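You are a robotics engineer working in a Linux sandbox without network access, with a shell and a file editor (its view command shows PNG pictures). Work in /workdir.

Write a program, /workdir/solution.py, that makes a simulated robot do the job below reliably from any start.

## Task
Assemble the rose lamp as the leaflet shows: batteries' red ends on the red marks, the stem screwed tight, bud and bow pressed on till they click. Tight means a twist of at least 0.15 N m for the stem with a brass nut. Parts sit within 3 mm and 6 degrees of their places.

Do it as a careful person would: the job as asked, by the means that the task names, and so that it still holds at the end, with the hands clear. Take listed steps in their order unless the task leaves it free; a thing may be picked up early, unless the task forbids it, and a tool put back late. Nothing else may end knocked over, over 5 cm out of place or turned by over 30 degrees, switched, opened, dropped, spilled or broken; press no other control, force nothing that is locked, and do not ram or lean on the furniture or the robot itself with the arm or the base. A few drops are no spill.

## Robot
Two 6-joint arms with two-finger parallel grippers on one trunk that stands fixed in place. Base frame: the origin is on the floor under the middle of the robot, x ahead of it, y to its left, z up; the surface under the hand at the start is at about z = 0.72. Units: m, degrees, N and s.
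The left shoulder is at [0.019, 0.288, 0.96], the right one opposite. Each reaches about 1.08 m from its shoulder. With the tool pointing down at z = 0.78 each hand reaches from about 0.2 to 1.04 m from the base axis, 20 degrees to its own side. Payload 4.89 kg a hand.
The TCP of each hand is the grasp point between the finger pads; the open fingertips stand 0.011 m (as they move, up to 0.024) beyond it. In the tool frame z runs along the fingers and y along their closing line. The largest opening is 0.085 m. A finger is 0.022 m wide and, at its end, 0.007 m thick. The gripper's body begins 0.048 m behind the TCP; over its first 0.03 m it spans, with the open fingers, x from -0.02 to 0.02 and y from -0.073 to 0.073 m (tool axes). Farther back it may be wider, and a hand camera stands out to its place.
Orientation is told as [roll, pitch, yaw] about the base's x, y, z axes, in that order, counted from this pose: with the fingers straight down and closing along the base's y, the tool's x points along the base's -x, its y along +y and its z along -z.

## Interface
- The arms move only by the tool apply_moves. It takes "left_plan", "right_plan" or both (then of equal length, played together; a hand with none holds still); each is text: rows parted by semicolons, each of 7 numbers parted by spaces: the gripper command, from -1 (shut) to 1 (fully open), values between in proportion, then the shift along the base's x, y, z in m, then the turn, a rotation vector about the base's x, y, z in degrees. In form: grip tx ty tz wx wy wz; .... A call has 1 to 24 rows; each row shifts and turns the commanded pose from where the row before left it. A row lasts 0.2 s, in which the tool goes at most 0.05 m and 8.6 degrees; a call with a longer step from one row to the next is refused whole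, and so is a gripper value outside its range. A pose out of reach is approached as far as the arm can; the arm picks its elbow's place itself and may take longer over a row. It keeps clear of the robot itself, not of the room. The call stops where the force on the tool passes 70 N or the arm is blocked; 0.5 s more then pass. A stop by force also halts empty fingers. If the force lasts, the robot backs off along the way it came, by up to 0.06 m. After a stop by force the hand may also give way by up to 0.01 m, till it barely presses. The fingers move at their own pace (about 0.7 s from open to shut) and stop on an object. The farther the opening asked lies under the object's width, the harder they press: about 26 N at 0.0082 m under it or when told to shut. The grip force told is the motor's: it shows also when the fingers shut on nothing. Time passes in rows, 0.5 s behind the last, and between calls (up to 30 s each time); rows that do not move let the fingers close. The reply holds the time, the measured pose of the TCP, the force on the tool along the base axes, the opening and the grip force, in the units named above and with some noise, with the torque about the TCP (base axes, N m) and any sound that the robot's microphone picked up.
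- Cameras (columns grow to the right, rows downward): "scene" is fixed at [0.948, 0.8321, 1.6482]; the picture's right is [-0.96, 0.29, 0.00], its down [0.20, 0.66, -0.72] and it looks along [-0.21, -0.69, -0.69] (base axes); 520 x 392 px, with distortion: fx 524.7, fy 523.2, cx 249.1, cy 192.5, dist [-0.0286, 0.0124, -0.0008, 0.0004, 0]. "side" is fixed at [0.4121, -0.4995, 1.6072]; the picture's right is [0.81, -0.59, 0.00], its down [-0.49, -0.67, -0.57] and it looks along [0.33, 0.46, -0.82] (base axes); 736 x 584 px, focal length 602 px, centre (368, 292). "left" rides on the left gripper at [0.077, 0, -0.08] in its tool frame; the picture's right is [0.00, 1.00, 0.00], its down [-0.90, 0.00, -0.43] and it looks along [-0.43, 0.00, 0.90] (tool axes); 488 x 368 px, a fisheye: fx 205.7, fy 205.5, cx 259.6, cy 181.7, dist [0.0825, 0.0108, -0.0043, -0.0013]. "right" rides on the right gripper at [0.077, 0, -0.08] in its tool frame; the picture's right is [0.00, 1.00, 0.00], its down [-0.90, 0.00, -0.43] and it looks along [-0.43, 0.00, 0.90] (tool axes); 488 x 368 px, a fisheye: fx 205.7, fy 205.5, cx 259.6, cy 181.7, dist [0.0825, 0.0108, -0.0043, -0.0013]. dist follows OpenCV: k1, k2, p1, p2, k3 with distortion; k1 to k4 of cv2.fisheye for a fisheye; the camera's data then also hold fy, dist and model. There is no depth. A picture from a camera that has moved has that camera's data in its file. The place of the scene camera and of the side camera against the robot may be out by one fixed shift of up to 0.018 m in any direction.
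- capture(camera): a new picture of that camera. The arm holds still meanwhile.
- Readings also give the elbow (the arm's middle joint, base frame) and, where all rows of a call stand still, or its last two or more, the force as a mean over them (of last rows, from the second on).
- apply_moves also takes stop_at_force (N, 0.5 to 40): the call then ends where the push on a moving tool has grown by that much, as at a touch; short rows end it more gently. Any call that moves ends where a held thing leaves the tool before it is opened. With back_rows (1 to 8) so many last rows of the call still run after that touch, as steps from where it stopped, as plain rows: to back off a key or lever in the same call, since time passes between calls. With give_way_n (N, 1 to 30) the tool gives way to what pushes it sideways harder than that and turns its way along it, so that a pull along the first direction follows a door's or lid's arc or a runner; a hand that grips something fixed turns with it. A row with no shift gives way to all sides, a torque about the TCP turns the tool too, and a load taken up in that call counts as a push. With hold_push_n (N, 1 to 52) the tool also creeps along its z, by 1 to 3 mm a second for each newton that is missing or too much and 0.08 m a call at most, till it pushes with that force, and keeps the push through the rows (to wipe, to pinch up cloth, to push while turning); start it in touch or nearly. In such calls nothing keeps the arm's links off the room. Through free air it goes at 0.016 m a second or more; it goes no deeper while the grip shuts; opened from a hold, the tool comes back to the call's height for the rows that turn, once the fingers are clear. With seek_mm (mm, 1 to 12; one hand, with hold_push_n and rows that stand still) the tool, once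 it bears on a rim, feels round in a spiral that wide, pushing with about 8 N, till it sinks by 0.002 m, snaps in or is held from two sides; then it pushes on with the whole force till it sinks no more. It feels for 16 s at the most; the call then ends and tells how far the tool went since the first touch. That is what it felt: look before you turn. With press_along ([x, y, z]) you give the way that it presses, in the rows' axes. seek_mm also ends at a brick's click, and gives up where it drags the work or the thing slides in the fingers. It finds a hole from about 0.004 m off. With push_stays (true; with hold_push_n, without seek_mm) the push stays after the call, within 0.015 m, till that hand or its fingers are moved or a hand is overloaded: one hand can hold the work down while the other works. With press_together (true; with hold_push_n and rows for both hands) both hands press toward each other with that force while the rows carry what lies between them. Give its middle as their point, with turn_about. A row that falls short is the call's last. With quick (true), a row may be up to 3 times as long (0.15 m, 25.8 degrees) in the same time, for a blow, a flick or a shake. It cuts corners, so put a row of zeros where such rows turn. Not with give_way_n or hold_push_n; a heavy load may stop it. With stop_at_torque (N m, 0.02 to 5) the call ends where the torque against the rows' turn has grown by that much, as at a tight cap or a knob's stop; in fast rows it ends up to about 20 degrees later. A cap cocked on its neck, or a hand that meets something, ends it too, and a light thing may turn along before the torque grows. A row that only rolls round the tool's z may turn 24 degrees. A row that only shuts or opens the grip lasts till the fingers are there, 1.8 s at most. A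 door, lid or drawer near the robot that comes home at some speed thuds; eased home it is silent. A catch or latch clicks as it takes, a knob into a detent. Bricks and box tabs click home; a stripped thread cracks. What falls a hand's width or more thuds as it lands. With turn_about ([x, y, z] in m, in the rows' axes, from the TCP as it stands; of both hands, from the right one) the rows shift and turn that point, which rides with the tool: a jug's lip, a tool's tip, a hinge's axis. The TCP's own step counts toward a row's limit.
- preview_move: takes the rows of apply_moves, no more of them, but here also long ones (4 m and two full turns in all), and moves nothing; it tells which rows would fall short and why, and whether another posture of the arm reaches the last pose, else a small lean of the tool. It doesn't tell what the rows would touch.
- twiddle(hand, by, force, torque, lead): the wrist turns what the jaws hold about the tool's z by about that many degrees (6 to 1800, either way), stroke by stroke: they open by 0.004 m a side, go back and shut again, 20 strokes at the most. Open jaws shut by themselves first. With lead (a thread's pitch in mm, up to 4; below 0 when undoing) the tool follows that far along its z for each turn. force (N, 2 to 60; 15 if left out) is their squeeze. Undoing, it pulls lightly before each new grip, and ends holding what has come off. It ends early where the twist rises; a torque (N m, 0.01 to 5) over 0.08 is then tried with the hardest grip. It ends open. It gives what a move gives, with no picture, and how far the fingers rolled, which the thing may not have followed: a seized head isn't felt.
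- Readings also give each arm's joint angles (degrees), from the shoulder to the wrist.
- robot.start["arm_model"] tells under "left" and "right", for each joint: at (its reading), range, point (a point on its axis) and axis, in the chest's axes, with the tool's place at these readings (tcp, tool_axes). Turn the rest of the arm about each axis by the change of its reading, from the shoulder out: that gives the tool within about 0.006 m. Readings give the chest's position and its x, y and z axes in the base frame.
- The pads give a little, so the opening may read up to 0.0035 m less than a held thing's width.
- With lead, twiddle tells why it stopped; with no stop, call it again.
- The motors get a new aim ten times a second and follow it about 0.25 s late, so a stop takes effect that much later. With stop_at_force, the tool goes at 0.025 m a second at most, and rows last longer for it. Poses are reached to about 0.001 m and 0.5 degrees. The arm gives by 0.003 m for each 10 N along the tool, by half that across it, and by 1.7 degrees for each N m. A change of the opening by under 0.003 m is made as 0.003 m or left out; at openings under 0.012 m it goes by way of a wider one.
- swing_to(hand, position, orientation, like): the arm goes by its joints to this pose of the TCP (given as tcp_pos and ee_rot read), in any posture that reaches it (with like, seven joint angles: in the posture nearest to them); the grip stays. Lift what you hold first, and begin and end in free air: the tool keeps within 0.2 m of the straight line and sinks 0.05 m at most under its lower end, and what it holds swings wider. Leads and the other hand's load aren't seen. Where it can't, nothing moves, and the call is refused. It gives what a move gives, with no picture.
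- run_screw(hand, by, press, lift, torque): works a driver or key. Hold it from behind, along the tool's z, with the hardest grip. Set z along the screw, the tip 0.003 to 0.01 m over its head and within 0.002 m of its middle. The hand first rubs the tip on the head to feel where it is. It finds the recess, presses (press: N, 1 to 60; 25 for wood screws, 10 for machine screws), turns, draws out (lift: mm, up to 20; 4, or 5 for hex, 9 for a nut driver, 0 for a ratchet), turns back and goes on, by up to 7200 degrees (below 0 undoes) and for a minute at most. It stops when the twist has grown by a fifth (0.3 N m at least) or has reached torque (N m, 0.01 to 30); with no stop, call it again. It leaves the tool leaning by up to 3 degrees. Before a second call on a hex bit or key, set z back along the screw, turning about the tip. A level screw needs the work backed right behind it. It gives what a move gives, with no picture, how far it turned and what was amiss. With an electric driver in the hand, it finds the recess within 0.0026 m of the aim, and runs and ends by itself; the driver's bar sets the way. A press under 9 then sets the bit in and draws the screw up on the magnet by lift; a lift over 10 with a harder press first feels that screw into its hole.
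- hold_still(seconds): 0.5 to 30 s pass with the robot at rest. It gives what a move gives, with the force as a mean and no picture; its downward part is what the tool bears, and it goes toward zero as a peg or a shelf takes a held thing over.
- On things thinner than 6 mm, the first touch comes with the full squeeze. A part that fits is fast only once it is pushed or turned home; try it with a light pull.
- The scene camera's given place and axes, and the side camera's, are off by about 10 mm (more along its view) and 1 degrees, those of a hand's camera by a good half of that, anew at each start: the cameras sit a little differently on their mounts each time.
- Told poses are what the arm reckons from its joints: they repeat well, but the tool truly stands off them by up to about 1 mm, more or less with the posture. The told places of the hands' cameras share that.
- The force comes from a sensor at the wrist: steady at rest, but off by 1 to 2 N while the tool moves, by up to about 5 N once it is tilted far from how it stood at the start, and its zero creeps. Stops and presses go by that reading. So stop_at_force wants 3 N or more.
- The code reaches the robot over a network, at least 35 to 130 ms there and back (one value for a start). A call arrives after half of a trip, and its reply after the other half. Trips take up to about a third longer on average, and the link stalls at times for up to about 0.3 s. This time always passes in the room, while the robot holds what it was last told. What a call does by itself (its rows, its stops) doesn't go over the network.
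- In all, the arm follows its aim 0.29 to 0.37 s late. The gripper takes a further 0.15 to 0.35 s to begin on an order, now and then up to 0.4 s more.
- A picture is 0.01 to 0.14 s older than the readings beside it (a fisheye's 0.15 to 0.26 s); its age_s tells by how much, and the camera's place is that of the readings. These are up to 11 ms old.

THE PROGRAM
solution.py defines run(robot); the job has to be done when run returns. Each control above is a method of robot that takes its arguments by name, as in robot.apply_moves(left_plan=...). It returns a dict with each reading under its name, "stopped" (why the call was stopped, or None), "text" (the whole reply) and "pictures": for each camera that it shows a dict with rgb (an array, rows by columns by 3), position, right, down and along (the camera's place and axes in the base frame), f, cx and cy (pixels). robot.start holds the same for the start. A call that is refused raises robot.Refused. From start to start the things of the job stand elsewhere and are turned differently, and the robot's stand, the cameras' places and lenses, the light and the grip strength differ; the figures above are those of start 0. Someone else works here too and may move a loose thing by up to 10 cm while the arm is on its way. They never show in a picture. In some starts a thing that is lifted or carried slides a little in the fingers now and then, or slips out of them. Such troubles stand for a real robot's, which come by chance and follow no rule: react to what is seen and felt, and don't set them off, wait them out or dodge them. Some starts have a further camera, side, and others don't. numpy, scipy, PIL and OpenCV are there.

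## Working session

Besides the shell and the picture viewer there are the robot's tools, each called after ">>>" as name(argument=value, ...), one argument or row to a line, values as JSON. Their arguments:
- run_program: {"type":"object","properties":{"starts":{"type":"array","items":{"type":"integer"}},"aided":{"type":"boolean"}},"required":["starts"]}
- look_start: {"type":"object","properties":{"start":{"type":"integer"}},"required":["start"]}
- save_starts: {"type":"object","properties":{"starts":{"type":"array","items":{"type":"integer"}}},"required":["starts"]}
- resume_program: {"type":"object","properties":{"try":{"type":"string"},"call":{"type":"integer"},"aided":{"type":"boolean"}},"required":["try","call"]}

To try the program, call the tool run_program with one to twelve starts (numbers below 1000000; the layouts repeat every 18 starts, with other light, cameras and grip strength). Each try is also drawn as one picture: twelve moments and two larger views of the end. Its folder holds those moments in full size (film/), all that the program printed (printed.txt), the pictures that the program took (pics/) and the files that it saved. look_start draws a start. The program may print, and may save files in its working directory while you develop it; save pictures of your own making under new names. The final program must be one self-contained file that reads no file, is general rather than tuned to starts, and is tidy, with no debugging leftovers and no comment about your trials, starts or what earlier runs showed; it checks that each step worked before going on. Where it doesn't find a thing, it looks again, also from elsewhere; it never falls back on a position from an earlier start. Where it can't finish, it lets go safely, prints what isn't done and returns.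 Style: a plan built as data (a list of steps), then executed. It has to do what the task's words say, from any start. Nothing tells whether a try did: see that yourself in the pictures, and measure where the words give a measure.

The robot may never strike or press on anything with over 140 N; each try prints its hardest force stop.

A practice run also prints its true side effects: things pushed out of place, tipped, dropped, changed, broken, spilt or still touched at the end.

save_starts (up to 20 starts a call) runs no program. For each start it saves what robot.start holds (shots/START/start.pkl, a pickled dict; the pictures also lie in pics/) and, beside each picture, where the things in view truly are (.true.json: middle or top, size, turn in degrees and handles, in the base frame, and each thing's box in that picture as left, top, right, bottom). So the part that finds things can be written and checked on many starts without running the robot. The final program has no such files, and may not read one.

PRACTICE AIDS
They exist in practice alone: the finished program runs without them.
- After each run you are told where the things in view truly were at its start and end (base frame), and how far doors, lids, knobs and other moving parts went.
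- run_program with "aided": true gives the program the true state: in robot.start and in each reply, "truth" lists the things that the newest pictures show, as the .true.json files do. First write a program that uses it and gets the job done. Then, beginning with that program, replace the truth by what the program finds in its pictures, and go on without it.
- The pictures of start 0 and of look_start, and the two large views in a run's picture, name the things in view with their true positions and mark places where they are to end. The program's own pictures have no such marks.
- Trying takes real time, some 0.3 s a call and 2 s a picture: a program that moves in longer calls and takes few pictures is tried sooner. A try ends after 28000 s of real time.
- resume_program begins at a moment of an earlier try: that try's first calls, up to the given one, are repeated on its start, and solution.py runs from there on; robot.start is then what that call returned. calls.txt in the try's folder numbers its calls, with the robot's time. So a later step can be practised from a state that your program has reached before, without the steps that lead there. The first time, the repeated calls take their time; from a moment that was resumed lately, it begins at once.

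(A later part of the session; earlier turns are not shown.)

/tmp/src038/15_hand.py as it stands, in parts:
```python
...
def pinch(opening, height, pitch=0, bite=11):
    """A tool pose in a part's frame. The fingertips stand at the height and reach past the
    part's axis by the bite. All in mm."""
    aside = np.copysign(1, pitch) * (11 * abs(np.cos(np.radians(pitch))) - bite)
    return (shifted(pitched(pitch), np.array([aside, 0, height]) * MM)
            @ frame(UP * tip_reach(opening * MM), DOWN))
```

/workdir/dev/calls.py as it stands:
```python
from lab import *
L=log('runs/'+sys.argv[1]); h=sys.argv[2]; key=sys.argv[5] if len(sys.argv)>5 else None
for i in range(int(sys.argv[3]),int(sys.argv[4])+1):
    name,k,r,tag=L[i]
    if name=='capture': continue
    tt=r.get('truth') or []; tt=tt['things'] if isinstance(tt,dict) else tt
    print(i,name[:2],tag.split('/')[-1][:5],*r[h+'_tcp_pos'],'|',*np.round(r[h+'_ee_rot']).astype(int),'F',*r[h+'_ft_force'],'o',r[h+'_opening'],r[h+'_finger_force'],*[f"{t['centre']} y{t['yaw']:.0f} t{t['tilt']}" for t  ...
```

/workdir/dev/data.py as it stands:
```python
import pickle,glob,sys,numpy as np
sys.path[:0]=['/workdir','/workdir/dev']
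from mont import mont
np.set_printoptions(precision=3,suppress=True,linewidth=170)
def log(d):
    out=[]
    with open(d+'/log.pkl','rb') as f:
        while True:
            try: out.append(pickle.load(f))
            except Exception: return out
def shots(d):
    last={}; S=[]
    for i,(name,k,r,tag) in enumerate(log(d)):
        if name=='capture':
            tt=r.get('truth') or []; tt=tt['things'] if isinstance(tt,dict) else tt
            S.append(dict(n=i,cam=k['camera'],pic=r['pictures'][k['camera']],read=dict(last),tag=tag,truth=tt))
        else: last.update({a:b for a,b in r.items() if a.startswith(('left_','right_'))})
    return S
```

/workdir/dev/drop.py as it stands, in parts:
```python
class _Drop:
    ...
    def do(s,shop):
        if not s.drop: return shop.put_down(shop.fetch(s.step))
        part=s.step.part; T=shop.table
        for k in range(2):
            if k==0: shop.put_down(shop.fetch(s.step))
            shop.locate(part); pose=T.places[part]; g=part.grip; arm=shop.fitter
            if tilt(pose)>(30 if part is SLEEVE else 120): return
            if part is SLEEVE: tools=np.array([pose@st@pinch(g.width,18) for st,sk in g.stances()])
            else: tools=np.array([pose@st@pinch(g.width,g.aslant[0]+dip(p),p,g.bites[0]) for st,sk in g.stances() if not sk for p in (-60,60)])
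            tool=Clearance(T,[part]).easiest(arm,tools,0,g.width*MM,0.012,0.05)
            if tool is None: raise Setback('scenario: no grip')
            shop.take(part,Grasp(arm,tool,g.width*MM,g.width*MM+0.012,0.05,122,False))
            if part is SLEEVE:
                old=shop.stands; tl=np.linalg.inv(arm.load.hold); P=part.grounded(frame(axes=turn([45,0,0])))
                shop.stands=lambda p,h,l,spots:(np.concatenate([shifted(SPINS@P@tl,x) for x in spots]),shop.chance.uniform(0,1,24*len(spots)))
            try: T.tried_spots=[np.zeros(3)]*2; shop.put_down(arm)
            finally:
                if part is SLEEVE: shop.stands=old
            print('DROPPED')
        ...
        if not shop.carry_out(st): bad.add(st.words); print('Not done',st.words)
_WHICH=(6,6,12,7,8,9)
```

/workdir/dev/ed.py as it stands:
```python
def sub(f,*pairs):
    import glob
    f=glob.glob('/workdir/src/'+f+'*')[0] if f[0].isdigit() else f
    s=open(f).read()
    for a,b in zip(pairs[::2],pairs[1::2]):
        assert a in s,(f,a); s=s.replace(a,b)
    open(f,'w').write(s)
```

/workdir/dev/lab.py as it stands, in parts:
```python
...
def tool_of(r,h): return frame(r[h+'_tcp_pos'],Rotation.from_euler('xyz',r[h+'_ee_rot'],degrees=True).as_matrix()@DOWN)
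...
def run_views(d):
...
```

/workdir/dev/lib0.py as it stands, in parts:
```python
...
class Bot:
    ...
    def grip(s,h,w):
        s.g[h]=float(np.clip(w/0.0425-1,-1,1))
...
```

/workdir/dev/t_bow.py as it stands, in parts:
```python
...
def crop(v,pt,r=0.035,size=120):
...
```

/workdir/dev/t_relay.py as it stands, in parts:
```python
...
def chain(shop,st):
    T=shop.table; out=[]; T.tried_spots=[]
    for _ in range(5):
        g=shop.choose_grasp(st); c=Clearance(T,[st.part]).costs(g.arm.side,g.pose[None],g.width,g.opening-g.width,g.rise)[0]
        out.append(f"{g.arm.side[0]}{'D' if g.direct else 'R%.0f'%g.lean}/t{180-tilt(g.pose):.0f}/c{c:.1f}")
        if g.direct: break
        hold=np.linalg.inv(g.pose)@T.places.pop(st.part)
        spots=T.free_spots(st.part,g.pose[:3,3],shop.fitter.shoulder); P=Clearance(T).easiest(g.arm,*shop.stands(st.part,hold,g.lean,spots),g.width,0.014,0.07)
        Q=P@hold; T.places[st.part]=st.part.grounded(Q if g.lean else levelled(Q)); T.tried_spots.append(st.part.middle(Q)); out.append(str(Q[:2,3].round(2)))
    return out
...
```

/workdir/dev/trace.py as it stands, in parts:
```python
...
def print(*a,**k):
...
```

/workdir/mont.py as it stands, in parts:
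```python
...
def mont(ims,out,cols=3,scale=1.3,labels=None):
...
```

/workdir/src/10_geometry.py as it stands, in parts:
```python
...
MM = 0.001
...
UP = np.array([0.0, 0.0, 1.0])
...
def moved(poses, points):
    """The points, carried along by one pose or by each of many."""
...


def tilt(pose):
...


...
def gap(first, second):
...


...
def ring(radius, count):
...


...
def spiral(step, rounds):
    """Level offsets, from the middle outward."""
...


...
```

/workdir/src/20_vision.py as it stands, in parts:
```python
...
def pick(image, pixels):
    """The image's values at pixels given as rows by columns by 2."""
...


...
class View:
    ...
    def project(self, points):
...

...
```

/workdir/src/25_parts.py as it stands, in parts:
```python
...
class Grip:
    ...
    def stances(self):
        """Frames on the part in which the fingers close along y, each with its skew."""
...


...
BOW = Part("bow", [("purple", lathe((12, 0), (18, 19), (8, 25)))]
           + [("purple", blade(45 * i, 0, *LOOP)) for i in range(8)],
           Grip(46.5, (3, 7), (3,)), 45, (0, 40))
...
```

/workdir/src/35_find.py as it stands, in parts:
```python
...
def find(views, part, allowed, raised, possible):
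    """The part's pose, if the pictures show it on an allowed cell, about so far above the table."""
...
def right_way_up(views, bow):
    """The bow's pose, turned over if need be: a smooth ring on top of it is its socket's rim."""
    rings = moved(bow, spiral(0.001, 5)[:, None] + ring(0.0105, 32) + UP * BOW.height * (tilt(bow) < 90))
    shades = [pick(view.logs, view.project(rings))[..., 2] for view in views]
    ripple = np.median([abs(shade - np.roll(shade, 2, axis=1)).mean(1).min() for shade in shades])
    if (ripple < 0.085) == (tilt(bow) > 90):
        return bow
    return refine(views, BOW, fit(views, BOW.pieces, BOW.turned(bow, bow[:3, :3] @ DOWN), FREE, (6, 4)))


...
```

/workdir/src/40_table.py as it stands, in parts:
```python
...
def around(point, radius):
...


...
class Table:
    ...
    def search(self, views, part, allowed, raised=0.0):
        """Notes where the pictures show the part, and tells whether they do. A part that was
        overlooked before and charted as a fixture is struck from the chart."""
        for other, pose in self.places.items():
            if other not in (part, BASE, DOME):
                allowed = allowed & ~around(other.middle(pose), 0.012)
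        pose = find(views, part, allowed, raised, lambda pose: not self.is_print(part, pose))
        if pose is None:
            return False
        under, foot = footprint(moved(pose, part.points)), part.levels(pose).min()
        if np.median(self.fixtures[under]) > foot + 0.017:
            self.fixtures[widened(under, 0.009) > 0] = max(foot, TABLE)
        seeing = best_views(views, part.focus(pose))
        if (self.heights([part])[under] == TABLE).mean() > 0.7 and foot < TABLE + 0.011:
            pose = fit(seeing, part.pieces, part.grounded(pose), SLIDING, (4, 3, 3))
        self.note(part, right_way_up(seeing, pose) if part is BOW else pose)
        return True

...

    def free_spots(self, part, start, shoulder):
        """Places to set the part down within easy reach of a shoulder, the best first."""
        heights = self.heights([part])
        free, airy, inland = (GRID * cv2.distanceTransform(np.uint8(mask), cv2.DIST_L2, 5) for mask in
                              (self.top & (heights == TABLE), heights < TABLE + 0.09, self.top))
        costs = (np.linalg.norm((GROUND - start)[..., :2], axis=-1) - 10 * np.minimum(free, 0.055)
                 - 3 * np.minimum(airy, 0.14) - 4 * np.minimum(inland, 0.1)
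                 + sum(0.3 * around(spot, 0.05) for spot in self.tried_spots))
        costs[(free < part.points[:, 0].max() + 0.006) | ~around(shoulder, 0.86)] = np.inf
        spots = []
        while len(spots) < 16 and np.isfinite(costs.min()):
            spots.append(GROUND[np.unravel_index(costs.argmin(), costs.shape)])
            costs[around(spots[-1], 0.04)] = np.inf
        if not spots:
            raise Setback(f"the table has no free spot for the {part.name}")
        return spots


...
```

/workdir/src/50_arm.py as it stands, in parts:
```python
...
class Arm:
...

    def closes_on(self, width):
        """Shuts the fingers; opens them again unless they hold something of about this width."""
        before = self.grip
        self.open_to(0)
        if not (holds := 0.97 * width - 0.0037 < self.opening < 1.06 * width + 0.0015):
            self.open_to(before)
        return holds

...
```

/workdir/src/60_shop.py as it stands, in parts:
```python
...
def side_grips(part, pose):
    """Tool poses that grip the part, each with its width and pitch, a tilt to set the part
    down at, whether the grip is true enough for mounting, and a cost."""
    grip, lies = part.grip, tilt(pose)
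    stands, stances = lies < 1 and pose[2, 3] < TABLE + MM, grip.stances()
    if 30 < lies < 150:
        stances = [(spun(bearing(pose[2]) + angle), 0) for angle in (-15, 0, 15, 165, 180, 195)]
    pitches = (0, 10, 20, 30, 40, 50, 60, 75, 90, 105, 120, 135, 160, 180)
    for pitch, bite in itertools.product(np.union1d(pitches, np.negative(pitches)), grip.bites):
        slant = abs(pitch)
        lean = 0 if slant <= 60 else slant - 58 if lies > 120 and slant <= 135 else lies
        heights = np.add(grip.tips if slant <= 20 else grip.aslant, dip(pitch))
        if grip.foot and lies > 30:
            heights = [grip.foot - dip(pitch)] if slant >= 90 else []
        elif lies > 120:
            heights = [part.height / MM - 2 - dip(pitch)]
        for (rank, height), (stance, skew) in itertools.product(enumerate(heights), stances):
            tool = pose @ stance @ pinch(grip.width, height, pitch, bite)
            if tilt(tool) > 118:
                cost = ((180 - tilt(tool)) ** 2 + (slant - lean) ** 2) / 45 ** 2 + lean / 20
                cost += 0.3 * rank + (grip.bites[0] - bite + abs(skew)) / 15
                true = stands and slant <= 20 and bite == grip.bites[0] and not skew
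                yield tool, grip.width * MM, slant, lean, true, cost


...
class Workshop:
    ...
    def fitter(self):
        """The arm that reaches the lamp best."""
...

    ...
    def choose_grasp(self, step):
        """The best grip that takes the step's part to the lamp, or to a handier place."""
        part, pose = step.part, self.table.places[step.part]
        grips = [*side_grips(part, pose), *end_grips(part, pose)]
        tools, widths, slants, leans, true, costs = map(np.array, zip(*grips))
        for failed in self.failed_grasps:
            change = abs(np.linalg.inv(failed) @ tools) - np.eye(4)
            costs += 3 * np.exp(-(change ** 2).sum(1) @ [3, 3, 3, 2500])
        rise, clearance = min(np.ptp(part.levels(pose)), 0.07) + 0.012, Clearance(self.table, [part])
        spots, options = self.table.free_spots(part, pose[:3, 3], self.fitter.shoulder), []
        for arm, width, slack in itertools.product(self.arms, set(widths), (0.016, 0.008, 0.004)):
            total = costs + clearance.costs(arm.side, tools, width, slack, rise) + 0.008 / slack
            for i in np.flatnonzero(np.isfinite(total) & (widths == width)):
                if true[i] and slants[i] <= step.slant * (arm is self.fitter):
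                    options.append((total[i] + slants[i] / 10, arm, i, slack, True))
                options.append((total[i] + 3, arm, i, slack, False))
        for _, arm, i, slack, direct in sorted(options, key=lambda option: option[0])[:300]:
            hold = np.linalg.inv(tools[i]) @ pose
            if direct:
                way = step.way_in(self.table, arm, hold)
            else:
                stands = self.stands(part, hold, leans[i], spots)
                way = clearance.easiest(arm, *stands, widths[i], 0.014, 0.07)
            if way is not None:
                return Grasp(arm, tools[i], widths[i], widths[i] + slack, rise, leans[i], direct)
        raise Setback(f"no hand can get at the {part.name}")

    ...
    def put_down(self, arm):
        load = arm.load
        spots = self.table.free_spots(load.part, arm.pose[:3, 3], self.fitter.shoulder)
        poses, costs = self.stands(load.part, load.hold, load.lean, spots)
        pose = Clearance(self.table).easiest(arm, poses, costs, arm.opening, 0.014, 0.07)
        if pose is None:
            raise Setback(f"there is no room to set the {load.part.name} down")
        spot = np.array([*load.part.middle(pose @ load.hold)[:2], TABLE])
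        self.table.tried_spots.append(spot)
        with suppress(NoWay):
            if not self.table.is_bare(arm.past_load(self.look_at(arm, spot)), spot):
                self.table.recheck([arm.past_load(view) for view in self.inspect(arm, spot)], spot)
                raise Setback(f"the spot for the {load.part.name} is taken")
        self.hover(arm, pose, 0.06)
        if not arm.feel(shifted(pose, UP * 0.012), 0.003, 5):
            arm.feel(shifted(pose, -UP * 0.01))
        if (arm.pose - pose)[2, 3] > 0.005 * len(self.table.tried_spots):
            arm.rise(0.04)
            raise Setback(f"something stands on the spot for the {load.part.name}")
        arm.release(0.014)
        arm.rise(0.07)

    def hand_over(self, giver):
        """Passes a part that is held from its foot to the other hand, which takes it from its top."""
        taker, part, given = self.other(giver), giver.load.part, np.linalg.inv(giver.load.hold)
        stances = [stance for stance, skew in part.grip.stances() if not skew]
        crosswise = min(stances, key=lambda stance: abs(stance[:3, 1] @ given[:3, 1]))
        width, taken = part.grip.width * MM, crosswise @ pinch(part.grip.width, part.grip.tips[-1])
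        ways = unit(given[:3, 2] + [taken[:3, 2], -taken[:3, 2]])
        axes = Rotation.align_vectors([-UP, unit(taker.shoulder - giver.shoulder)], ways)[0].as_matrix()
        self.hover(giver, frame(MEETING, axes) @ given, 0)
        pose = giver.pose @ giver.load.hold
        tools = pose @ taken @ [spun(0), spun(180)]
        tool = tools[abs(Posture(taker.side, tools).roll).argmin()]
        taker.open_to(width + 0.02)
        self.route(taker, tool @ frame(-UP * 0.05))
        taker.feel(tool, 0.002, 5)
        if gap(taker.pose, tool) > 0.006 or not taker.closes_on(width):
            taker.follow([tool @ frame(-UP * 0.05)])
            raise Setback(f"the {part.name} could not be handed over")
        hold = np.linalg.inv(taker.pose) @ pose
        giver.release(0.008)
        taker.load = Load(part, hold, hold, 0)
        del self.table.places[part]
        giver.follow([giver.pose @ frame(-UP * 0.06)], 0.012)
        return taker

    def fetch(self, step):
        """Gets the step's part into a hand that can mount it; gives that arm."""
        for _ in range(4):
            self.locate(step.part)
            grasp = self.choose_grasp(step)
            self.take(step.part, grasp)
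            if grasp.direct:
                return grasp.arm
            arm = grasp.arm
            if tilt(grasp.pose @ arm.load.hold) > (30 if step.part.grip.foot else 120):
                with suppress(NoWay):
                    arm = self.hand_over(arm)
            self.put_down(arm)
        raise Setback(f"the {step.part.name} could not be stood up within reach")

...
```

>>> run_program(
  starts=[17,12,2],
  aided=true,
)

```text
start 17: the program ran to its end; ended at 2390 s after 1269 calls; force stops 1, the hardest at 108 N; side effects: none; picture: runs/043_start17/film.png
truly, at the start (base frame, m): round lamp base middle [0.759, -0.156, 0.745], turned -97.0 degrees; white battery with a red end middle [0.573, -0.394, 0.727], turned -125.0 degrees; white battery with a red end middle [0.609, -0.004, 0.727], turned -88.0 degrees; moss green cover middle [0.795, -0.3, 0.729], turned -90.0 degrees; sleeve with two leaves middle [0.653, 0.069, 0.737], turned -178.0 degrees; pale green calyx middle [0.83, -0.024, 0.728], turned -172.0 degrees; wide red petal cup middle [0.837, 0.264, 0.737], turned -135.0 degrees; narrow pink petal cup middle [0.63, 0.167, 0.739], turned -7.0 degrees; clear dome middle [0.671, -0.352, 0.813], turned -96.0 degrees; stem with a brass nut middle [0.793, 0.064, 0.739], turned 90.0 degrees; cream light bud middle [0.719, 0.136, 0.739], turned -25.0 degrees; purple rosette bow middle [0.573, -0.209, 0.732], turned 176.0 degrees; gold grooved post middle [0.735, 0.255, 0.812], turned -180.0 degrees; yellow posy middle [0.68, 0.255, 0.754], turned -90.0 degrees; white name card middle [0.62, 0.295, 0.745], turned -90.0 degrees; gold grooved post middle [0.735, 0.335, 0.812], turned -180.0 degrees
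truly, at the end (base frame, m): round lamp base middle [0.759, -0.156, 0.745], turned -97.0 degrees; white battery with a red end middle [0.573, -0.394, 0.727], turned -125.0 degrees; white battery with a red end middle [0.609, -0.004, 0.727], turned -88.0 degrees; moss green cover middle [0.795, -0.3, 0.729], turned -90.0 degrees; sleeve with two leaves middle [0.668, 0.202, 0.73], turned 8.0 degrees; pale green calyx middle [0.603, 0.074, 0.728], turned 174.0 degrees; wide red petal cup middle [0.624, 0.126, 0.737], turned -113.0 degrees; narrow pink petal cup middle [0.774, -0.062, 0.739], turned -38.0 degrees; clear dome middle [0.671, -0.352, 0.813], turned -96.0 degrees; stem with a brass nut middle [0.798, 0.064, 0.739], turned 16.0 degrees; cream light bud middle [0.736, 0.171, 0.739], turned -115.0 degrees; purple rosette bow middle [0.68, -0.081, 0.732], turned 177.0 degrees; rose lamp leaflet middle [0.98, -0.056, 0.853], turned -88.0 degrees; gold grooved post middle [0.735, 0.255, 0.812], turned -180.0 degrees; yellow posy middle [0.68, 0.255, 0.754], turned -90.0 degrees; pink flower crown middle [0.62, 0.5, 0.751], turned -90.0 degrees
Setback at 'drop leaf sleeve': the leaf sleeve could not be handed over.
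Setback at 'drop leaf sleeve': the leaf sleeve could not be handed over.
Setback at 'drop leaf sleeve': the fingers did not close well on the leaf sleeve.
Setback at 'drop leaf sleeve': the left arm was stopped: stopped in row 4 (right hand): the held thing left the tool; the commanded pose is now the measured one.
Setback at 'drop leaf sleeve': something is in the way of the leaf sleeve.
Not done drop leaf sleeve
Setback at 'drop bow': there is no room to set the bow down.
Setback at 'drop bow': there is no room to set the bow down.
Setback at 'drop bow': there is no room to set the bow down.
Not done drop bow
Setback at 'drop calyx': there is no room to set the calyx down.
Setback at 'drop calyx': there is no room to set the calyx down.
Setback at 'drop calyx': there is no room to set the calyx down.
Not done drop calyx
Setback at 'drop red cup': there is no room to set the red cup down.
Setback at 'drop red cup': there is no room to set the red cup down.
Setback at 'drop red cup': there is no room to set the red cup down.
Not done drop red cup
Setback at 'drop pink cup': there is no room to set the pink cup down.
Setback at 'drop pink cup': there is no room to set the pink cup down.
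Setback at 'drop pink cup': there is no room to set the pink cup down.
Not done drop pink cup

start 12: the program ran to its end; ended at 2226 s after 1122 calls; force stops 0; side effects: none; picture: runs/043_start12/film.png
truly, at the start (base frame, m): round lamp base middle [0.8, -0.19, 0.745], turned -90.0 degrees; white battery with a red end middle [0.644, -0.151, 0.727], turned 98.0 degrees; white battery with a red end middle [0.674, -0.438, 0.727], turned 117.0 degrees; moss green cover middle [0.862, -0.328, 0.729], turned 2.0 degrees; sleeve with two leaves middle [0.925, 0.166, 0.737], turned 62.0 degrees; pale green calyx middle [0.656, 0.121, 0.728], turned -102.0 degrees; wide red petal cup middle [0.756, 0.061, 0.747], turned -91.0 degrees; narrow pink petal cup middle [0.664, -0.003, 0.739], turned -60.0 degrees; clear dome middle [0.774, -0.466, 0.813], turned 169.0 degrees; stem with a brass nut middle [0.737, -0.033, 0.742], turned -76.0 degrees; cream light bud middle [0.867, -0.1, 0.729], turned 72.0 degrees; purple rosette bow middle [0.746, -0.318, 0.732], turned -66.0 degrees; white name card middle [0.67, 0.245, 0.745], turned -90.0 degrees; gold grooved post middle [0.785, 0.205, 0.812], turned -180.0 degrees; yellow posy middle [0.73, 0.205, 0.754], turned -90.0 degrees; gold grooved post middle [0.785, 0.285, 0.812], turned -180.0 degrees
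truly, at the end (base frame, m): round lamp base middle [0.8, -0.19, 0.745], turned -90.0 degrees; white battery with a red end middle [0.644, -0.151, 0.727], turned 98.0 degrees; white battery with a red end middle [0.674, -0.438, 0.727], turned 117.0 degrees; moss green cover middle [0.862, -0.328, 0.729], turned 2.0 degrees; sleeve with two leaves middle [0.667, -0.325, 0.73], turned -65.0 degrees; pale green calyx middle [0.655, 0.113, 0.728], turned -144.0 degrees; wide red petal cup middle [0.673, -0.062, 0.737], turned -26.0 degrees; narrow pink petal cup middle [0.66, 0.018, 0.739], turned -66.0 degrees; clear dome middle [0.774, -0.466, 0.813], turned 169.0 degrees; stem with a brass nut middle [0.737, -0.033, 0.742], turned -76.0 degrees; cream light bud middle [0.867, -0.1, 0.729], turned 72.0 degrees; purple rosette bow middle [0.736, -0.292, 0.732], turned -63.0 degrees; yellow posy middle [0.73, 0.205, 0.754], turned -90.0 degrees; gold grooved post middle [0.785, 0.205, 0.812], turned -180.0 degrees; white name card middle [0.67, 0.245, 0.745], turned -90.0 degrees; yellow posy middle [0.73, 0.285, 0.754], turned -90.0 degrees
Setback at 'drop leaf sleeve': the leaf sleeve could not be handed over.
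Setback at 'drop leaf sleeve': the leaf sleeve could not be handed over.
Setback at 'drop leaf sleeve': the leaf sleeve could not be handed over.
Not done drop leaf sleeve
Setback at 'drop bow': there is no room to set the bow down.
Setback at 'drop bow': there is no room to set the bow down.
Setback at 'drop bow': there is no room to set the bow down.
Not done drop bow
Setback at 'drop calyx': there is no room to set the calyx down.
Setback at 'drop calyx': there is no room to set the calyx down.
Setback at 'drop calyx': there is no room to set the calyx down.
Not done drop calyx
Setback at 'drop red cup': there is no room to set the red cup down.
Setback at 'drop red cup': there is no room to set the red cup down.
Setback at 'drop red cup': there is no room to set the red cup down.
Not done drop red cup
Setback at 'drop pink cup': there is no room to set the pink cup down.
Setback at 'drop pink cup': there is no room to set the pink cup down.
Setback at 'drop pink cup': there is no room to set the pink cup down.
Not done drop pink cup

start 2: the program ran to its end; ended at 2366 s after 1266 calls; force stops 0; side effects: none; picture: runs/043_start2/film.png
truly, at the start (base frame, m): round lamp base middle [0.818, -0.086, 0.745], turned -92.0 degrees; white battery with a red end middle [0.751, -0.229, 0.727], turned 37.0 degrees; white battery with a red end middle [0.628, 0.011, 0.727], turned -11.0 degrees; moss green cover middle [0.861, -0.225, 0.729], turned 90.0 degrees; sleeve with two leaves middle [0.797, 0.04, 0.747], turned 160.0 degrees; pale green calyx middle [0.628, -0.048, 0.728], turned 7.0 degrees; wide red petal cup middle [0.739, 0.145, 0.747], turned -42.0 degrees; narrow pink petal cup middle [0.896, 0.141, 0.739], turned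 -63.0 degrees; clear dome middle [0.709, -0.353, 0.813], turned 159.0 degrees; stem with a brass nut middle [0.84, 0.244, 0.729], turned -100.0 degrees; cream light bud middle [0.669, 0.09, 0.729], turned -161.0 degrees; purple rosette bow middle [0.902, -0.354, 0.732], turned -80.0 degrees; gold grooved post middle [0.785, 0.305, 0.812], turned -180.0 degrees; yellow posy middle [0.73, 0.305, 0.754], turned -90.0 degrees; white name card middle [0.67, 0.345, 0.745], turned -90.0 degrees; gold grooved post middle [0.785, 0.385, 0.812], turned -180.0 degrees
truly, at the end (base frame, m): round lamp base middle [0.818, -0.086, 0.745], turned -92.0 degrees; white battery with a red end middle [0.751, -0.229, 0.727], turned 37.0 degrees; white battery with a red end middle [0.628, 0.011, 0.727], turned -11.0 degrees; moss green cover middle [0.861, -0.225, 0.729], turned 90.0 degrees; sleeve with two leaves middle [0.735, -0.164, 0.737], turned 26.0 degrees; pale green calyx middle [0.662, 0.166, 0.728], turned 18.0 degrees; wide red petal cup middle [0.726, -0.031, 0.737], turned -77.0 degrees; narrow pink petal cup middle [0.681, 0.03, 0.739], turned -114.0 degrees; clear dome middle [0.709, -0.353, 0.813], turned 159.0 degrees; stem with a brass nut middle [0.84, 0.244, 0.729], turned -100.0 degrees; cream light bud middle [0.669, 0.09, 0.729], turned -161.0 degrees; purple rosette bow middle [0.891, -0.333, 0.732], turned -108.0 degrees; yellow posy middle [0.73, 0.305, 0.754], turned -90.0 degrees; gold grooved post middle [0.785, 0.305, 0.812], turned -180.0 degrees; white name card middle [0.67, 0.345, 0.745], turned -90.0 degrees; yellow posy middle [0.73, 0.385, 0.754], turned -90.0 degrees
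Setback at 'drop leaf sleeve': the leaf sleeve could not be handed over.
Setback at 'drop leaf sleeve': the leaf sleeve has moved.
Setback at 'drop bow': there is no room to set the bow down.
Setback at 'drop bow': there is no room to set the bow down.
Setback at 'drop bow': there is no room to set the bow down.
Not done drop bow
Setback at 'drop calyx': scenario: no grip.
Setback at 'drop calyx': scenario: no grip.
Setback at 'drop calyx': there is no room to set the calyx down.
Not done drop calyx
Setback at 'drop red cup': there is no room to set the red cup down.
Setback at 'drop red cup': there is no room to set the red cup down.
Setback at 'drop red cup': there is no room to set the red cup down.
Not done drop red cup
Setback at 'drop pink cup': there is no room to set the pink cup down.
Setback at 'drop pink cup': there is no room to set the pink cup down.
Setback at 'drop pink cup': there is no room to set the pink cup down.
Not done drop pink cup
```

```bash
cd /workdir; for s in 17 12 2; do echo "### $s"; sed '/drop bow/q' runs/043_start$s/trace.txt | grep ">>\|grasp.*lean [1-9]\|Setback" | cut -c1-260; done
```

```text
### 17
    153 grasp left relay lean 81 tilt 9 open 0.030 roll 7 cost 0.00
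Setback at 'drop leaf sleeve': the leaf sleeve could not be handed over.
    200 grasp left relay lean 81 tilt 9 open 0.030 roll -20 cost 0.03
Setback at 'drop leaf sleeve': the leaf sleeve could not be handed over.
    247 grasp left relay lean 81 tilt 9 open 0.030 roll -20 cost 0.00
    400 grasp right relay lean 81 tilt 9 open 0.030 roll -85 cost 0.67
  >> 410 760.6 ['stopped in row 1 (right hand): the force on the tool passed its limit at 108 N (the readings are from after the stop); the commanded pose is now the m']
Setback at 'drop leaf sleeve': the fingers did not close well on the leaf sleeve.
    421 grasp right relay lean 80 tilt 10 open 0.030 roll 90 cost 3.17
  >> 447 833.6 ['heard: thud', 'stopped in row 4 (right hand): the held thing left the tool; the commanded pose is now the measured one']
Setback at 'drop leaf sleeve': the left arm was stopped: stopped in row 4 (right hand): the held thing left the tool; the commanded pose is now the measured one.
    471 grasp right relay lean 82 tilt 8 open 0.030 roll -64 cost 11.14
Setback at 'drop leaf sleeve': something is in the way of the leaf sleeve.
Setback at 'drop bow': there is no room to set the bow down.
### 12
    183 grasp right relay lean 82 tilt 8 open 0.030 roll 35 cost 0.01
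Setback at 'drop leaf sleeve': the leaf sleeve could not be handed over.
    230 grasp right relay lean 81 tilt 9 open 0.030 roll -15 cost 0.00
Setback at 'drop leaf sleeve': the leaf sleeve could not be handed over.
    278 grasp right relay lean 81 tilt 9 open 0.030 roll -23 cost 0.00
Setback at 'drop leaf sleeve': the leaf sleeve could not be handed over.
Setback at 'drop bow': there is no room to set the bow down.
### 2
    187 grasp left relay lean 81 tilt 9 open 0.030 roll 17 cost 0.00
    343 grasp right relay lean 81 tilt 9 open 0.030 roll 6 cost 0.20
Setback at 'drop leaf sleeve': the leaf sleeve could not be handed over.
    395 grasp left relay lean 81 tilt 9 open 0.030 roll 20 cost 0.00
Setback at 'drop leaf sleeve': the leaf sleeve has moved.
Setback at 'drop bow': there is no room to set the bow down.
```

```bash
cd /workdir && ./py dev/calls.py 043_start17 right 406 413 sleeve | cut -c1-150; ./py - <<'E'
from lab import *
for d in ('runs/042_start9','runs/042_start5','runs/043_start17','runs/043_start12','runs/043_start2'):
    L=log(d)
    for n,x in enumerate(L):
        if x[0]=='apply_moves' and 'stop_at_force' in x[1] and gap(tool_of(x[2],'left'),tool_of(x[2],'right'))<0.13 and 'stop_at_force' not in L[n+1][1]:
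            t='left' if 'left_plan' in x[1] else 'right'; g='right' if t=='left' else 'left'
            rel=np.linalg.inv(tool_of(x[2],g))@tool_of(x[2],t)
            print(d[5:],n,t,(rel[:3,3]*1000).round(),rel[:3,2].round(2),str(x[2]['stopped'])[:70],'| next open',L[n+1][2][t+'_opening'],'giver',x[2][g+'_opening'])
E
```

```text
406 ap take 0.8026 -0.4087 0.7829 | 0 9 79 F 0.2 -0.1 0.4 o 0.0309 0.0 [0.799, -0.429, 0.73] y-11 t80
407 ho take 0.8026 -0.4087 0.7829 | 0 9 79 F 0.3 -0.1 0.4 o 0.0309 0.0 [0.799, -0.429, 0.73] y-11 t80
409 ap feel 0.8026 -0.4086 0.7494 | 0 9 79 F 0.2 0.0 0.3 o 0.0309 0.1 [0.799, -0.429, 0.73] y-11 t80
410 ap take 0.8036 -0.4082 0.7554 | 0 9 79 F 0.8 0.0 0.8 o 0.0 33.8 [0.799, -0.439, 0.73] y-7 t80
411 ap take 0.8035 -0.4082 0.7554 | 0 9 79 F 0.5 -0.5 -0.3 o 0.0299 0.1 [0.798, -0.439, 0.73] y-7 t80
412 ap take 0.8035 -0.4084 0.7903 | 0 9 79 F 0.6 0.4 0.5 o 0.0299 0.0 [0.798, -0.439, 0.73] y-7 t80
413 ap locat 0.8599 -0.4483 0.851 | 0 0 30 F 0.4 -0.8 0.6 o 0.0299 0.0 [0.798, -0.439, 0.73] y-7 t80
042_start9 122 left [-45.   1.  19.] [ 1.  0. -0.] None | next open 0.0151 giver 0.0113
042_start5 128 right [-42.   0.  20.] [ 1.  0. -0.] None | next open 0.0124 giver 0.0108
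043_start17 175 right [42.  1. 19.] [-1.  0.  0.] None | next open 0.0218 giver 0.0112
043_start17 222 right [43. -1. 19.] [-1.  0. -0.] None | next open 0.0173 giver 0.0109
043_start17 269 right [45. -2. 19.] [-1.  0.  0.] None | next open 0.015 giver 0.0109
043_start17 444 left [-44.  -0.  22.] [1. 0. 0.] None | next open 0.0173 giver 0.0109
043_start12 204 left [43. -1. 19.] [-1. -0. -0.] None | next open 0.0168 giver 0.0107
043_start12 252 left [42. -1. 20.] [-1. -0.  0.] None | next open 0.0175 giver 0.0107
043_start12 300 left [45. -1. 21.] [-1.    0.01 -0.  ] None | next open 0.018 giver 0.0105
043_start2 209 right [44. -0. 20.] [-1.  0. -0.] None | next open 0.0152 giver 0.0112
043_start2 367 left [45.  1. 22.] [-1.  0. -0.] None | next open 0.0208 giver 0.0112
043_start2 417 right [45. -1. 19.] [-1.  0.  0.] None | next open 0.0147 giver 0.0112
```

```bash
cd /workdir && ./py - <<'E'
from ed import sub
sub('60','60, 75, 90, 105','60, 80, 90, 105','if slant >= 90 else []','if slant >= 80 else []','not taker.closes_on(width)','not taker.closes_on(width, 0.01)')
sub('50','def closes_on(self, width):','def closes_on(self, width, play=0.0015):','1.06 * width + 0.0015)','1.06 * width + play)')
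sub('/workdir/dev/drop.py','0.05,122,False','0.05,100,False','_WHICH=(6,6,12,7,8,9)','_WHICH=(6,6,12,7,8)','for k in range(2):','for k in range(1):')
E
./mk dev/drop.py
```

```text
(no output)
```

>>> run_program(
  starts=[17,12],
  aided=true,
)

```text
start 17: the program ran to its end; ended at 1803 s after 958 calls; force stops 0; side effects: none; picture: runs/044_start17/film.png
truly, at the start (base frame, m): round lamp base middle [0.759, -0.156, 0.745], turned -97.0 degrees; white battery with a red end middle [0.573, -0.394, 0.727], turned -125.0 degrees; white battery with a red end middle [0.609, -0.004, 0.727], turned -88.0 degrees; moss green cover middle [0.795, -0.3, 0.729], turned -90.0 degrees; sleeve with two leaves middle [0.653, 0.069, 0.737], turned -178.0 degrees; pale green calyx middle [0.83, -0.024, 0.728], turned -172.0 degrees; wide red petal cup middle [0.837, 0.264, 0.737], turned -135.0 degrees; narrow pink petal cup middle [0.63, 0.167, 0.739], turned -7.0 degrees; clear dome middle [0.671, -0.352, 0.813], turned -96.0 degrees; stem with a brass nut middle [0.793, 0.064, 0.739], turned 90.0 degrees; cream light bud middle [0.719, 0.136, 0.739], turned -25.0 degrees; purple rosette bow middle [0.573, -0.209, 0.732], turned 176.0 degrees; gold grooved post middle [0.735, 0.255, 0.812], turned -180.0 degrees; yellow posy middle [0.68, 0.255, 0.754], turned -90.0 degrees; white name card middle [0.62, 0.295, 0.745], turned -90.0 degrees; gold grooved post middle [0.735, 0.335, 0.812], turned -180.0 degrees
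truly, at the end (base frame, m): round lamp base middle [0.759, -0.156, 0.745], turned -97.0 degrees; white battery with a red end middle [0.573, -0.394, 0.727], turned -125.0 degrees; white battery with a red end middle [0.609, -0.004, 0.727], turned -88.0 degrees; moss green cover middle [0.795, -0.3, 0.729], turned -90.0 degrees; sleeve with two leaves middle [0.727, -0.449, 0.73], turned -42.0 degrees; pale green calyx middle [0.587, 0.13, 0.728], turned -27.0 degrees; wide red petal cup middle [0.612, 0.069, 0.737], turned -174.0 degrees; narrow pink petal cup middle [0.63, 0.167, 0.739], turned -7.0 degrees; clear dome middle [0.671, -0.352, 0.813], turned -96.0 degrees; stem with a brass nut middle [0.798, 0.064, 0.739], turned 16.0 degrees; cream light bud middle [0.719, 0.136, 0.739], turned -25.0 degrees; purple rosette bow middle [0.667, -0.119, 0.732], turned -17.0 degrees; yellow posy middle [0.68, 0.255, 0.754], turned -90.0 degrees; gold grooved post middle [0.735, 0.255, 0.812], turned -180.0 degrees; white name card middle [0.62, 0.295, 0.745], turned -90.0 degrees; yellow posy middle [0.68, 0.335, 0.754], turned -90.0 degrees
Setback at 'drop leaf sleeve': no hand can get at the leaf sleeve.
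Setback at 'drop leaf sleeve': no hand can get at the leaf sleeve.
Setback at 'drop leaf sleeve': no hand can get at the leaf sleeve.
Not done drop leaf sleeve
Setback at 'drop calyx': the calyx slipped out of the fingers.
Setback at 'drop calyx': scenario: no grip.

start 12: the program ran to its end; ended at 1737 s after 876 calls; force stops 0; side effects: none; picture: runs/044_start12/film.png
truly, at the start (base frame, m): round lamp base middle [0.8, -0.19, 0.745], turned -90.0 degrees; white battery with a red end middle [0.644, -0.151, 0.727], turned 98.0 degrees; white battery with a red end middle [0.674, -0.438, 0.727], turned 117.0 degrees; moss green cover middle [0.862, -0.328, 0.729], turned 2.0 degrees; sleeve with two leaves middle [0.925, 0.166, 0.737], turned 62.0 degrees; pale green calyx middle [0.656, 0.121, 0.728], turned -102.0 degrees; wide red petal cup middle [0.756, 0.061, 0.747], turned -91.0 degrees; narrow pink petal cup middle [0.664, -0.003, 0.739], turned -60.0 degrees; clear dome middle [0.774, -0.466, 0.813], turned 169.0 degrees; stem with a brass nut middle [0.737, -0.033, 0.742], turned -76.0 degrees; cream light bud middle [0.867, -0.1, 0.729], turned 72.0 degrees; purple rosette bow middle [0.746, -0.318, 0.732], turned -66.0 degrees; white name card middle [0.67, 0.245, 0.745], turned -90.0 degrees; gold grooved post middle [0.785, 0.205, 0.812], turned -180.0 degrees; yellow posy middle [0.73, 0.205, 0.754], turned -90.0 degrees; gold grooved post middle [0.785, 0.285, 0.812], turned -180.0 degrees
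truly, at the end (base frame, m): 
Setback at 'drop leaf sleeve': there is no room to set the leaf sleeve down.
Setback at 'drop leaf sleeve': there is no room to set the leaf sleeve down.
Setback at 'drop leaf sleeve': the leaf sleeve was not found.
Not done drop leaf sleeve
Setback at 'drop calyx': there is no room to set the calyx down.
Setback at 'drop calyx': there is no room to set the calyx down.
```

```bash
cd /workdir && ./dtr 044
```

```text
#### runs/044_start12
 174 locate sl [ 0.6533 -0.3208 0.7311] tilt 82  tt 80
 174 grasp right relay lean 82 tilt 2 
 186 took 0.0107 
! there is no room to set the sl down.
 226 locate sl [ 0.6828 -0.0292 0.731 ] tilt 81  tt 80
 226 grasp right relay lean 81 tilt 15 
 239 took 0.0107 
! there is no room to set the sl down.
! the sl was not found.
 288 locate bow [ 0.746 -0.3183 0.7325] tilt 0  tt 0
 367 locate bow [ 0.7131 -0.297 0.7325] tilt 0  tt 180
 367 grasp right direct tilt 0 
 379 took 0.0455 
 390 put [ 0.735 -0.291 0.816] tilt 0
 402 locate calyx [0.657 0.1224 0.7275] tilt 0  tt 0
! there is no room to set the calyx down.
! there is no room to set the calyx down.
 627 locate calyx [0.6325 0.0839 0.7277] tilt 179  tt 0
 814 locate red cup [ 0.7525 -0.1214 0.7386] tilt 37  tt 0
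#### runs/044_start17
 142 locate sl [0.5918 0.0803 0.7306] tilt 81  tt 80
 142 grasp left relay lean 81 tilt 1 
 154 took 0.0109 
 180 put [0.605 0.074 0.832] tilt 1
 192 locate sl [0.6042 0.0764 0.737 ] tilt 0  tt 0
 306 locate sl [ 0.7267 -0.4489 0.7308] tilt 81  tt 80
! no hand can get at the sl.
 315 locate sl [ 0.7268 -0.4487 0.7308] tilt 81  tt 80
! no hand can get at the sl.
 324 locate sl [ 0.7268 -0.4488 0.7308] tilt 81  tt 80
! no hand can get at the sl.
 334 locate bow [ 0.5728 -0.2091 0.7325] tilt 0  tt 0
 410 locate bow [ 0.6569 -0.0752 0.7326] tilt 179  tt 60
 410 grasp right relay lean 77 tilt 46 
 422 took 0.0449 
 433 put [0.619 0.072 0.822] tilt 58
 454 locate bow [0.6251 0.0663 0.7325] tilt 0  tt 0
 >> 551 1071.9 ['stopped in row 1 (right hand): the held thing left the tool; the commanded pose is now the measured one']
! the calyx slipped out of the fingers.
! scenario: no grip.
 738 locate calyx [0.5889 0.0801 0.7275] tilt 180  tt 180
 738 grasp left relay lean 77 tilt 45 
 750 took 0.0459 
 761 put [0.621 0.071 0.821] tilt 58
 779 locate calyx [0.6254 0.0688 0.7275] tilt 0  tt 0
 902 locate red cup [0.6384 0.0649 0.7389] tilt 40  tt 40
 902 grasp left relay lean 0 tilt 20 
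 915 took 0.0507 
 926 put [0.616 0.064 0.825] tilt 20
 935 locate red cup [0.6116 0.0684 0.7373] tilt 0  tt 0
```

```bash
cd /workdir && ./py dev/calls.py 044_start12 left 186 212 sleeve | cut -c1-120 | awk 'NR%2==1'; ./py - <<'E'
from t_bow import *
d='runs/044_start12'; A=run_views(d); ims=[]
for n,pt in ((367,(0.7131,-0.297,0.7325)),(627,(0.6325,0.0839,0.7277))):
    V=[v for v in A if v.s['n']<=n][-3:]; ims+=[crop(v,np.array(pt),size=200) for v in V]
    if n==367:
        pose=find(V,BOW,around(np.array(pt),0.02),0,lambda p:True)
        rings = moved(pose, spiral(0.001, 5)[:, None] + ring(0.0105, 32) + UP * BOW.height)
        print([abs(s - np.roll(s, 2, axis=1)).mean(1).min() for s in [pick(view.logs, view.project(rings))[..., 2] for view in V]], tilt(right_way_up(V,pose)))
mont(ims,'v/a.png',6,1)
E
```

```text
186 ap take 0.421 0.4995 1.0012 | 0 0 0 F -0.6 0.7 0.0 o 0.0293 0.0 [0.651, -0.319, 0.75] y-131 t79
188 ap carry 0.421 0.4995 1.0012 | 0 0 0 F -0.4 0.1 -0.1 o 0.0293 0.0 [0.72, 0.013, 0.964] y180 t38
190 ap carry 0.421 0.4995 1.0012 | 0 0 0 F -0.9 0.6 -0.3 o 0.0293 0.1 [0.72, 0.013, 0.964] y180 t38
192 ap carry 0.7063 0.0792 1.0188 | -39 1 1 F 0.5 -1.4 0.7 o 0.0345 0.0 [0.72, 0.013, 0.964] y180 t38
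194 ap feel 0.7198 0.0291 0.9836 | -41 1 1 F 0.4 -1.6 0.5 o 0.0345 0.1 [0.72, 0.013, 0.964] y180 t38
196 ap carry 0.72 0.0282 0.9819 | -41 1 1 F -1.2 1.2 0.6 o 0.0208 43.9 [0.721, 0.012, 0.965] y-175 t40
198 ap carry 0.7199 0.0279 0.9819 | -41 1 1 F 0.0 -1.8 0.9 o 0.0107 44.1 [0.723, 0.012, 0.963] y-167 t42
200 ap feel 0.7203 0.0282 0.8384 | -41 1 1 F -0.1 -1.8 0.8 o 0.0107 43.9 [0.724, 0.012, 0.82] y-166 t42
202 ap carry 0.72 0.0273 0.7906 | -41 1 1 F -0.1 -1.4 0.6 o 0.0285 0.0 [0.72, 0.014, 0.769] y167 t54
204 ap locat 0.7197 0.0276 0.8606 | -41 1 1 F 0.0 -1.5 0.2 o 0.0285 0.1 [0.683, -0.029, 0.73] y77 t80
206 ap locat 0.762 -0.052 0.8634 | 0 0 -15 F -0.8 0.2 1.0 o 0.0285 0.1 [0.683, -0.029, 0.73] y77 t80
209 ap locat 0.7397 0.0267 0.8636 | 0 0 -15 F -0.4 0.1 -0.2 o 0.0285 0.0 [0.683, -0.029, 0.73] y77 t80
212 ap locat 0.8196 0.042 0.8632 | 0 0 -15 F -0.5 -0.2 0.5 o 0.0285 0.2 [0.683, -0.029, 0.73] y77 t80
[np.float32(0.1252605), np.float32(0.029647827), np.float32(0.09025225)] 0.0
```

View /workdir/v/a.png

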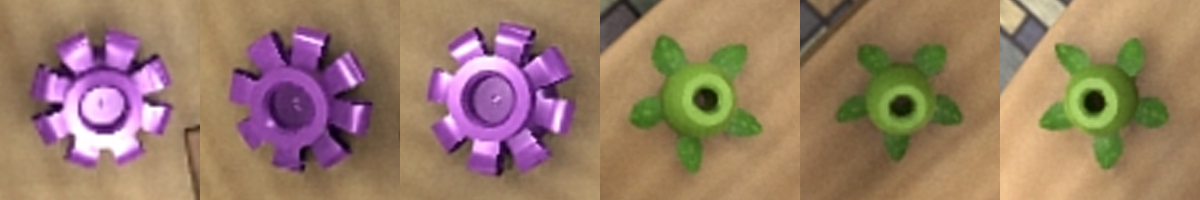

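```bash
cd /workdir && ./py - <<'E'
from ed import sub
sub('35','''ripple = np.median([abs(shade - np.roll(shade, 2, axis=1)).mean(1).min() for shade in shades])''','''ripple = min(abs(shade - np.roll(shade, 2, axis=1)).mean(1).min() for shade in shades)''','ripple < 0.085','ripple < 0.07')
sub('40','''    def free_spots(self, part, start, shoulder):
        """Places to set the part down within easy reach of a shoulder, the best first."""
''','''    def free_spots(self, part, start, bringer, taker):
        """Places where one arm can set the part down in easy reach of another, the best first."""
''','''- 4 * np.minimum(inland, 0.1)
''','''- 4 * np.minimum(inland, 0.1)
                 - 0.5 * around(bringer.shoulder, 0.9)
''','~around(shoulder, 0.86)','~around(taker.shoulder, 0.86)','right_way_up(seeing, pose)','right_way_up(seeing[:3], pose)')
sub('60','''        spots, options = self.table.free_spots(part, pose[:3, 3], self.fitter.shoulder), []
''','''        spots = {arm: self.table.free_spots(part, pose[:3, 3], arm, self.fitter) for arm in self.arms}
        options = []
''','leans[i], spots)','leans[i], spots[arm])','arm.pose[:3, 3], self.fitter.shoulder)','arm.pose[:3, 3], arm, self.fitter)',
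'''        stances = [stance for stance, skew in part.grip.stances() if not skew]
        crosswise = min(stances, key=lambda stance: abs(stance[:3, 1] @ given[:3, 1]))
        width, taken = part.grip.width * MM, crosswise @ pinch(''','''        width, taken = part.grip.width * MM, pinch(''','held from its foot','held by its foot',
'''            if tilt(grasp.pose @ arm.load.hold) > (30 if step.part.grip.foot else 120):''','''            if step.part.grip.foot and 30 < tilt(grasp.pose @ arm.load.hold) < 120:''')
sub('/workdir/dev/t_relay.py','shop.fitter.shoulder)','g.arm,shop.fitter)')
E
./mk; cat dev/t_survey.py; dev/ts f | cut -c1-260
```

```text
from t_relay import *
TN={'base':'lamp base','first battery':'battery','second battery':'battery','stem':'brass','red cup':'red petal','pink cup':'pink petal','leaf sleeve':'sleeve'}
RUNS={0:38,1:37,2:36,5:37,6:37,8:38}
for s in (range(int(sys.argv[1]),18,2) if len(sys.argv)<4 else map(int,sys.argv[3:])):
    d='runs/0%d_start%d'%(RUNS.get(s,39),s); t0=time.time(); shop=shop_of(d,0); T=shop.table; f='/tmp/S%d'%s; out=[]; N={p.name:p for p in KIT}
    if sys.argv[2] in 'fc':
        V=run_views(d)[:14]
        if sys.argv[2]=='f':
            T.__init__()
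            for part in KIT: T.search(V,part,np.ones(GROUND.shape[:2],bool))
        else: T.places={N[n]:v for n,v in pickle.load(open(f,'rb'))[0].items()}
        T.chart(V)
        for part in KIT:
            key=TN.get(part.name,part.name); TT=[t for v in V for t in v.s['truth'] if key in t['name']]
            if part not in T.places: out.append(f'!!{part.name} none'); continue
            c=part.middle(T.places[part]); t=min(TT,key=lambda t:np.linalg.norm(t['centre'][:2]-c[:2])); e=np.linalg.norm(t['centre']-c)/MM
            if e>5: out.append(f'!!{part.name} e={e:.1f}')
        pickle.dump(({p.name:v for p,v in T.places.items()},T.fixtures,T.top,hmap(T)),open(f,'wb'))
    pl,T.fixtures,T.top,_=pickle.load(open(f,'rb')); T.places={N[n]:v for n,v in pl.items()}
    T.places[BASE]=frame(T.places[BASE][:3,3])@spun(90)
    for st in PLAN[1:]:
        if isinstance(st,Tighten) or st.part not in T.places: continue
        try:
            c=[x for x in chain(shop,st) if '/' in x]
            if len(c)>2 or max(float(x.split('/c')[1]) for x in c)>0.9: out.append(f"{st.part.name}:{'>'.join(c)};")
        except Setback as e: out.append(f'!!{e}')
        T.places[st.part]=st.home(T); T.lamp.append(st.part)
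    print(s,round(time.time()-t0),*out,flush=True)
0 35 stem:rR97/t8/c0.6>lR0/t37/c0.8>rD/t0/c0.0;
1 35
2 37 stem:lR99/t21/c0.2>lR0/t49/c0.0>lD/t0/c0.0;
3 34
4 39 bud:rR89/t1/c0.0>rR0/t39/c0.0>rD/t0/c0.0;
5 31 first battery:rD/t10/c3.1;
6 35 bud:lR89/t9/c0.6>lR0/t39/c0.0>lD/t0/c0.0;
7 34 bud:rR90/t0/c0.2>rR0/t50/c0.3>rD/t0/c0.0;
8 38 first battery:rR0/t20/c3.6>rD/t0/c0.6; stem:lR98/t16/c0.2>lR0/t48/c0.2>lD/t0/c0.0;
9 40 stem:lR97/t8/c0.0>rR0/t47/c0.0>rD/t0/c0.0; bud:rR90/t0/c0.2>lR0/t40/c0.2>rD/t0/c0.0;
10 35
11 40 stem:lR98/t22/c0.6>lR0/t48/c0.3>rD/t0/c0.0; bud:lR89/t22/c0.3>rR0/t49/c0.0>rD/t0/c0.0;
12 41 first battery:rR0/t10/c11.1>rD/t0/c0.0; bud:rR91/t11/c0.2>lR0/t41/c0.0>rD/t0/c0.0;
13 39 stem:lR99/t6/c0.1>lR0/t49/c0.2>rD/t0/c0.0; bud:lR91/t1/c0.7>lR0/t41/c0.0>rD/t0/c0.0;
14 38 stem:lR98/t7/c0.2>lR0/t38/c1.5>rD/t0/c0.0;
15 38 stem:lR99/t16/c0.7>rR0/t49/c0.0>rD/t0/c0.0;
16 36
17 44 stem:rR98/t7/c0.0>lR0/t38/c0.0>lD/t0/c0.0;
```

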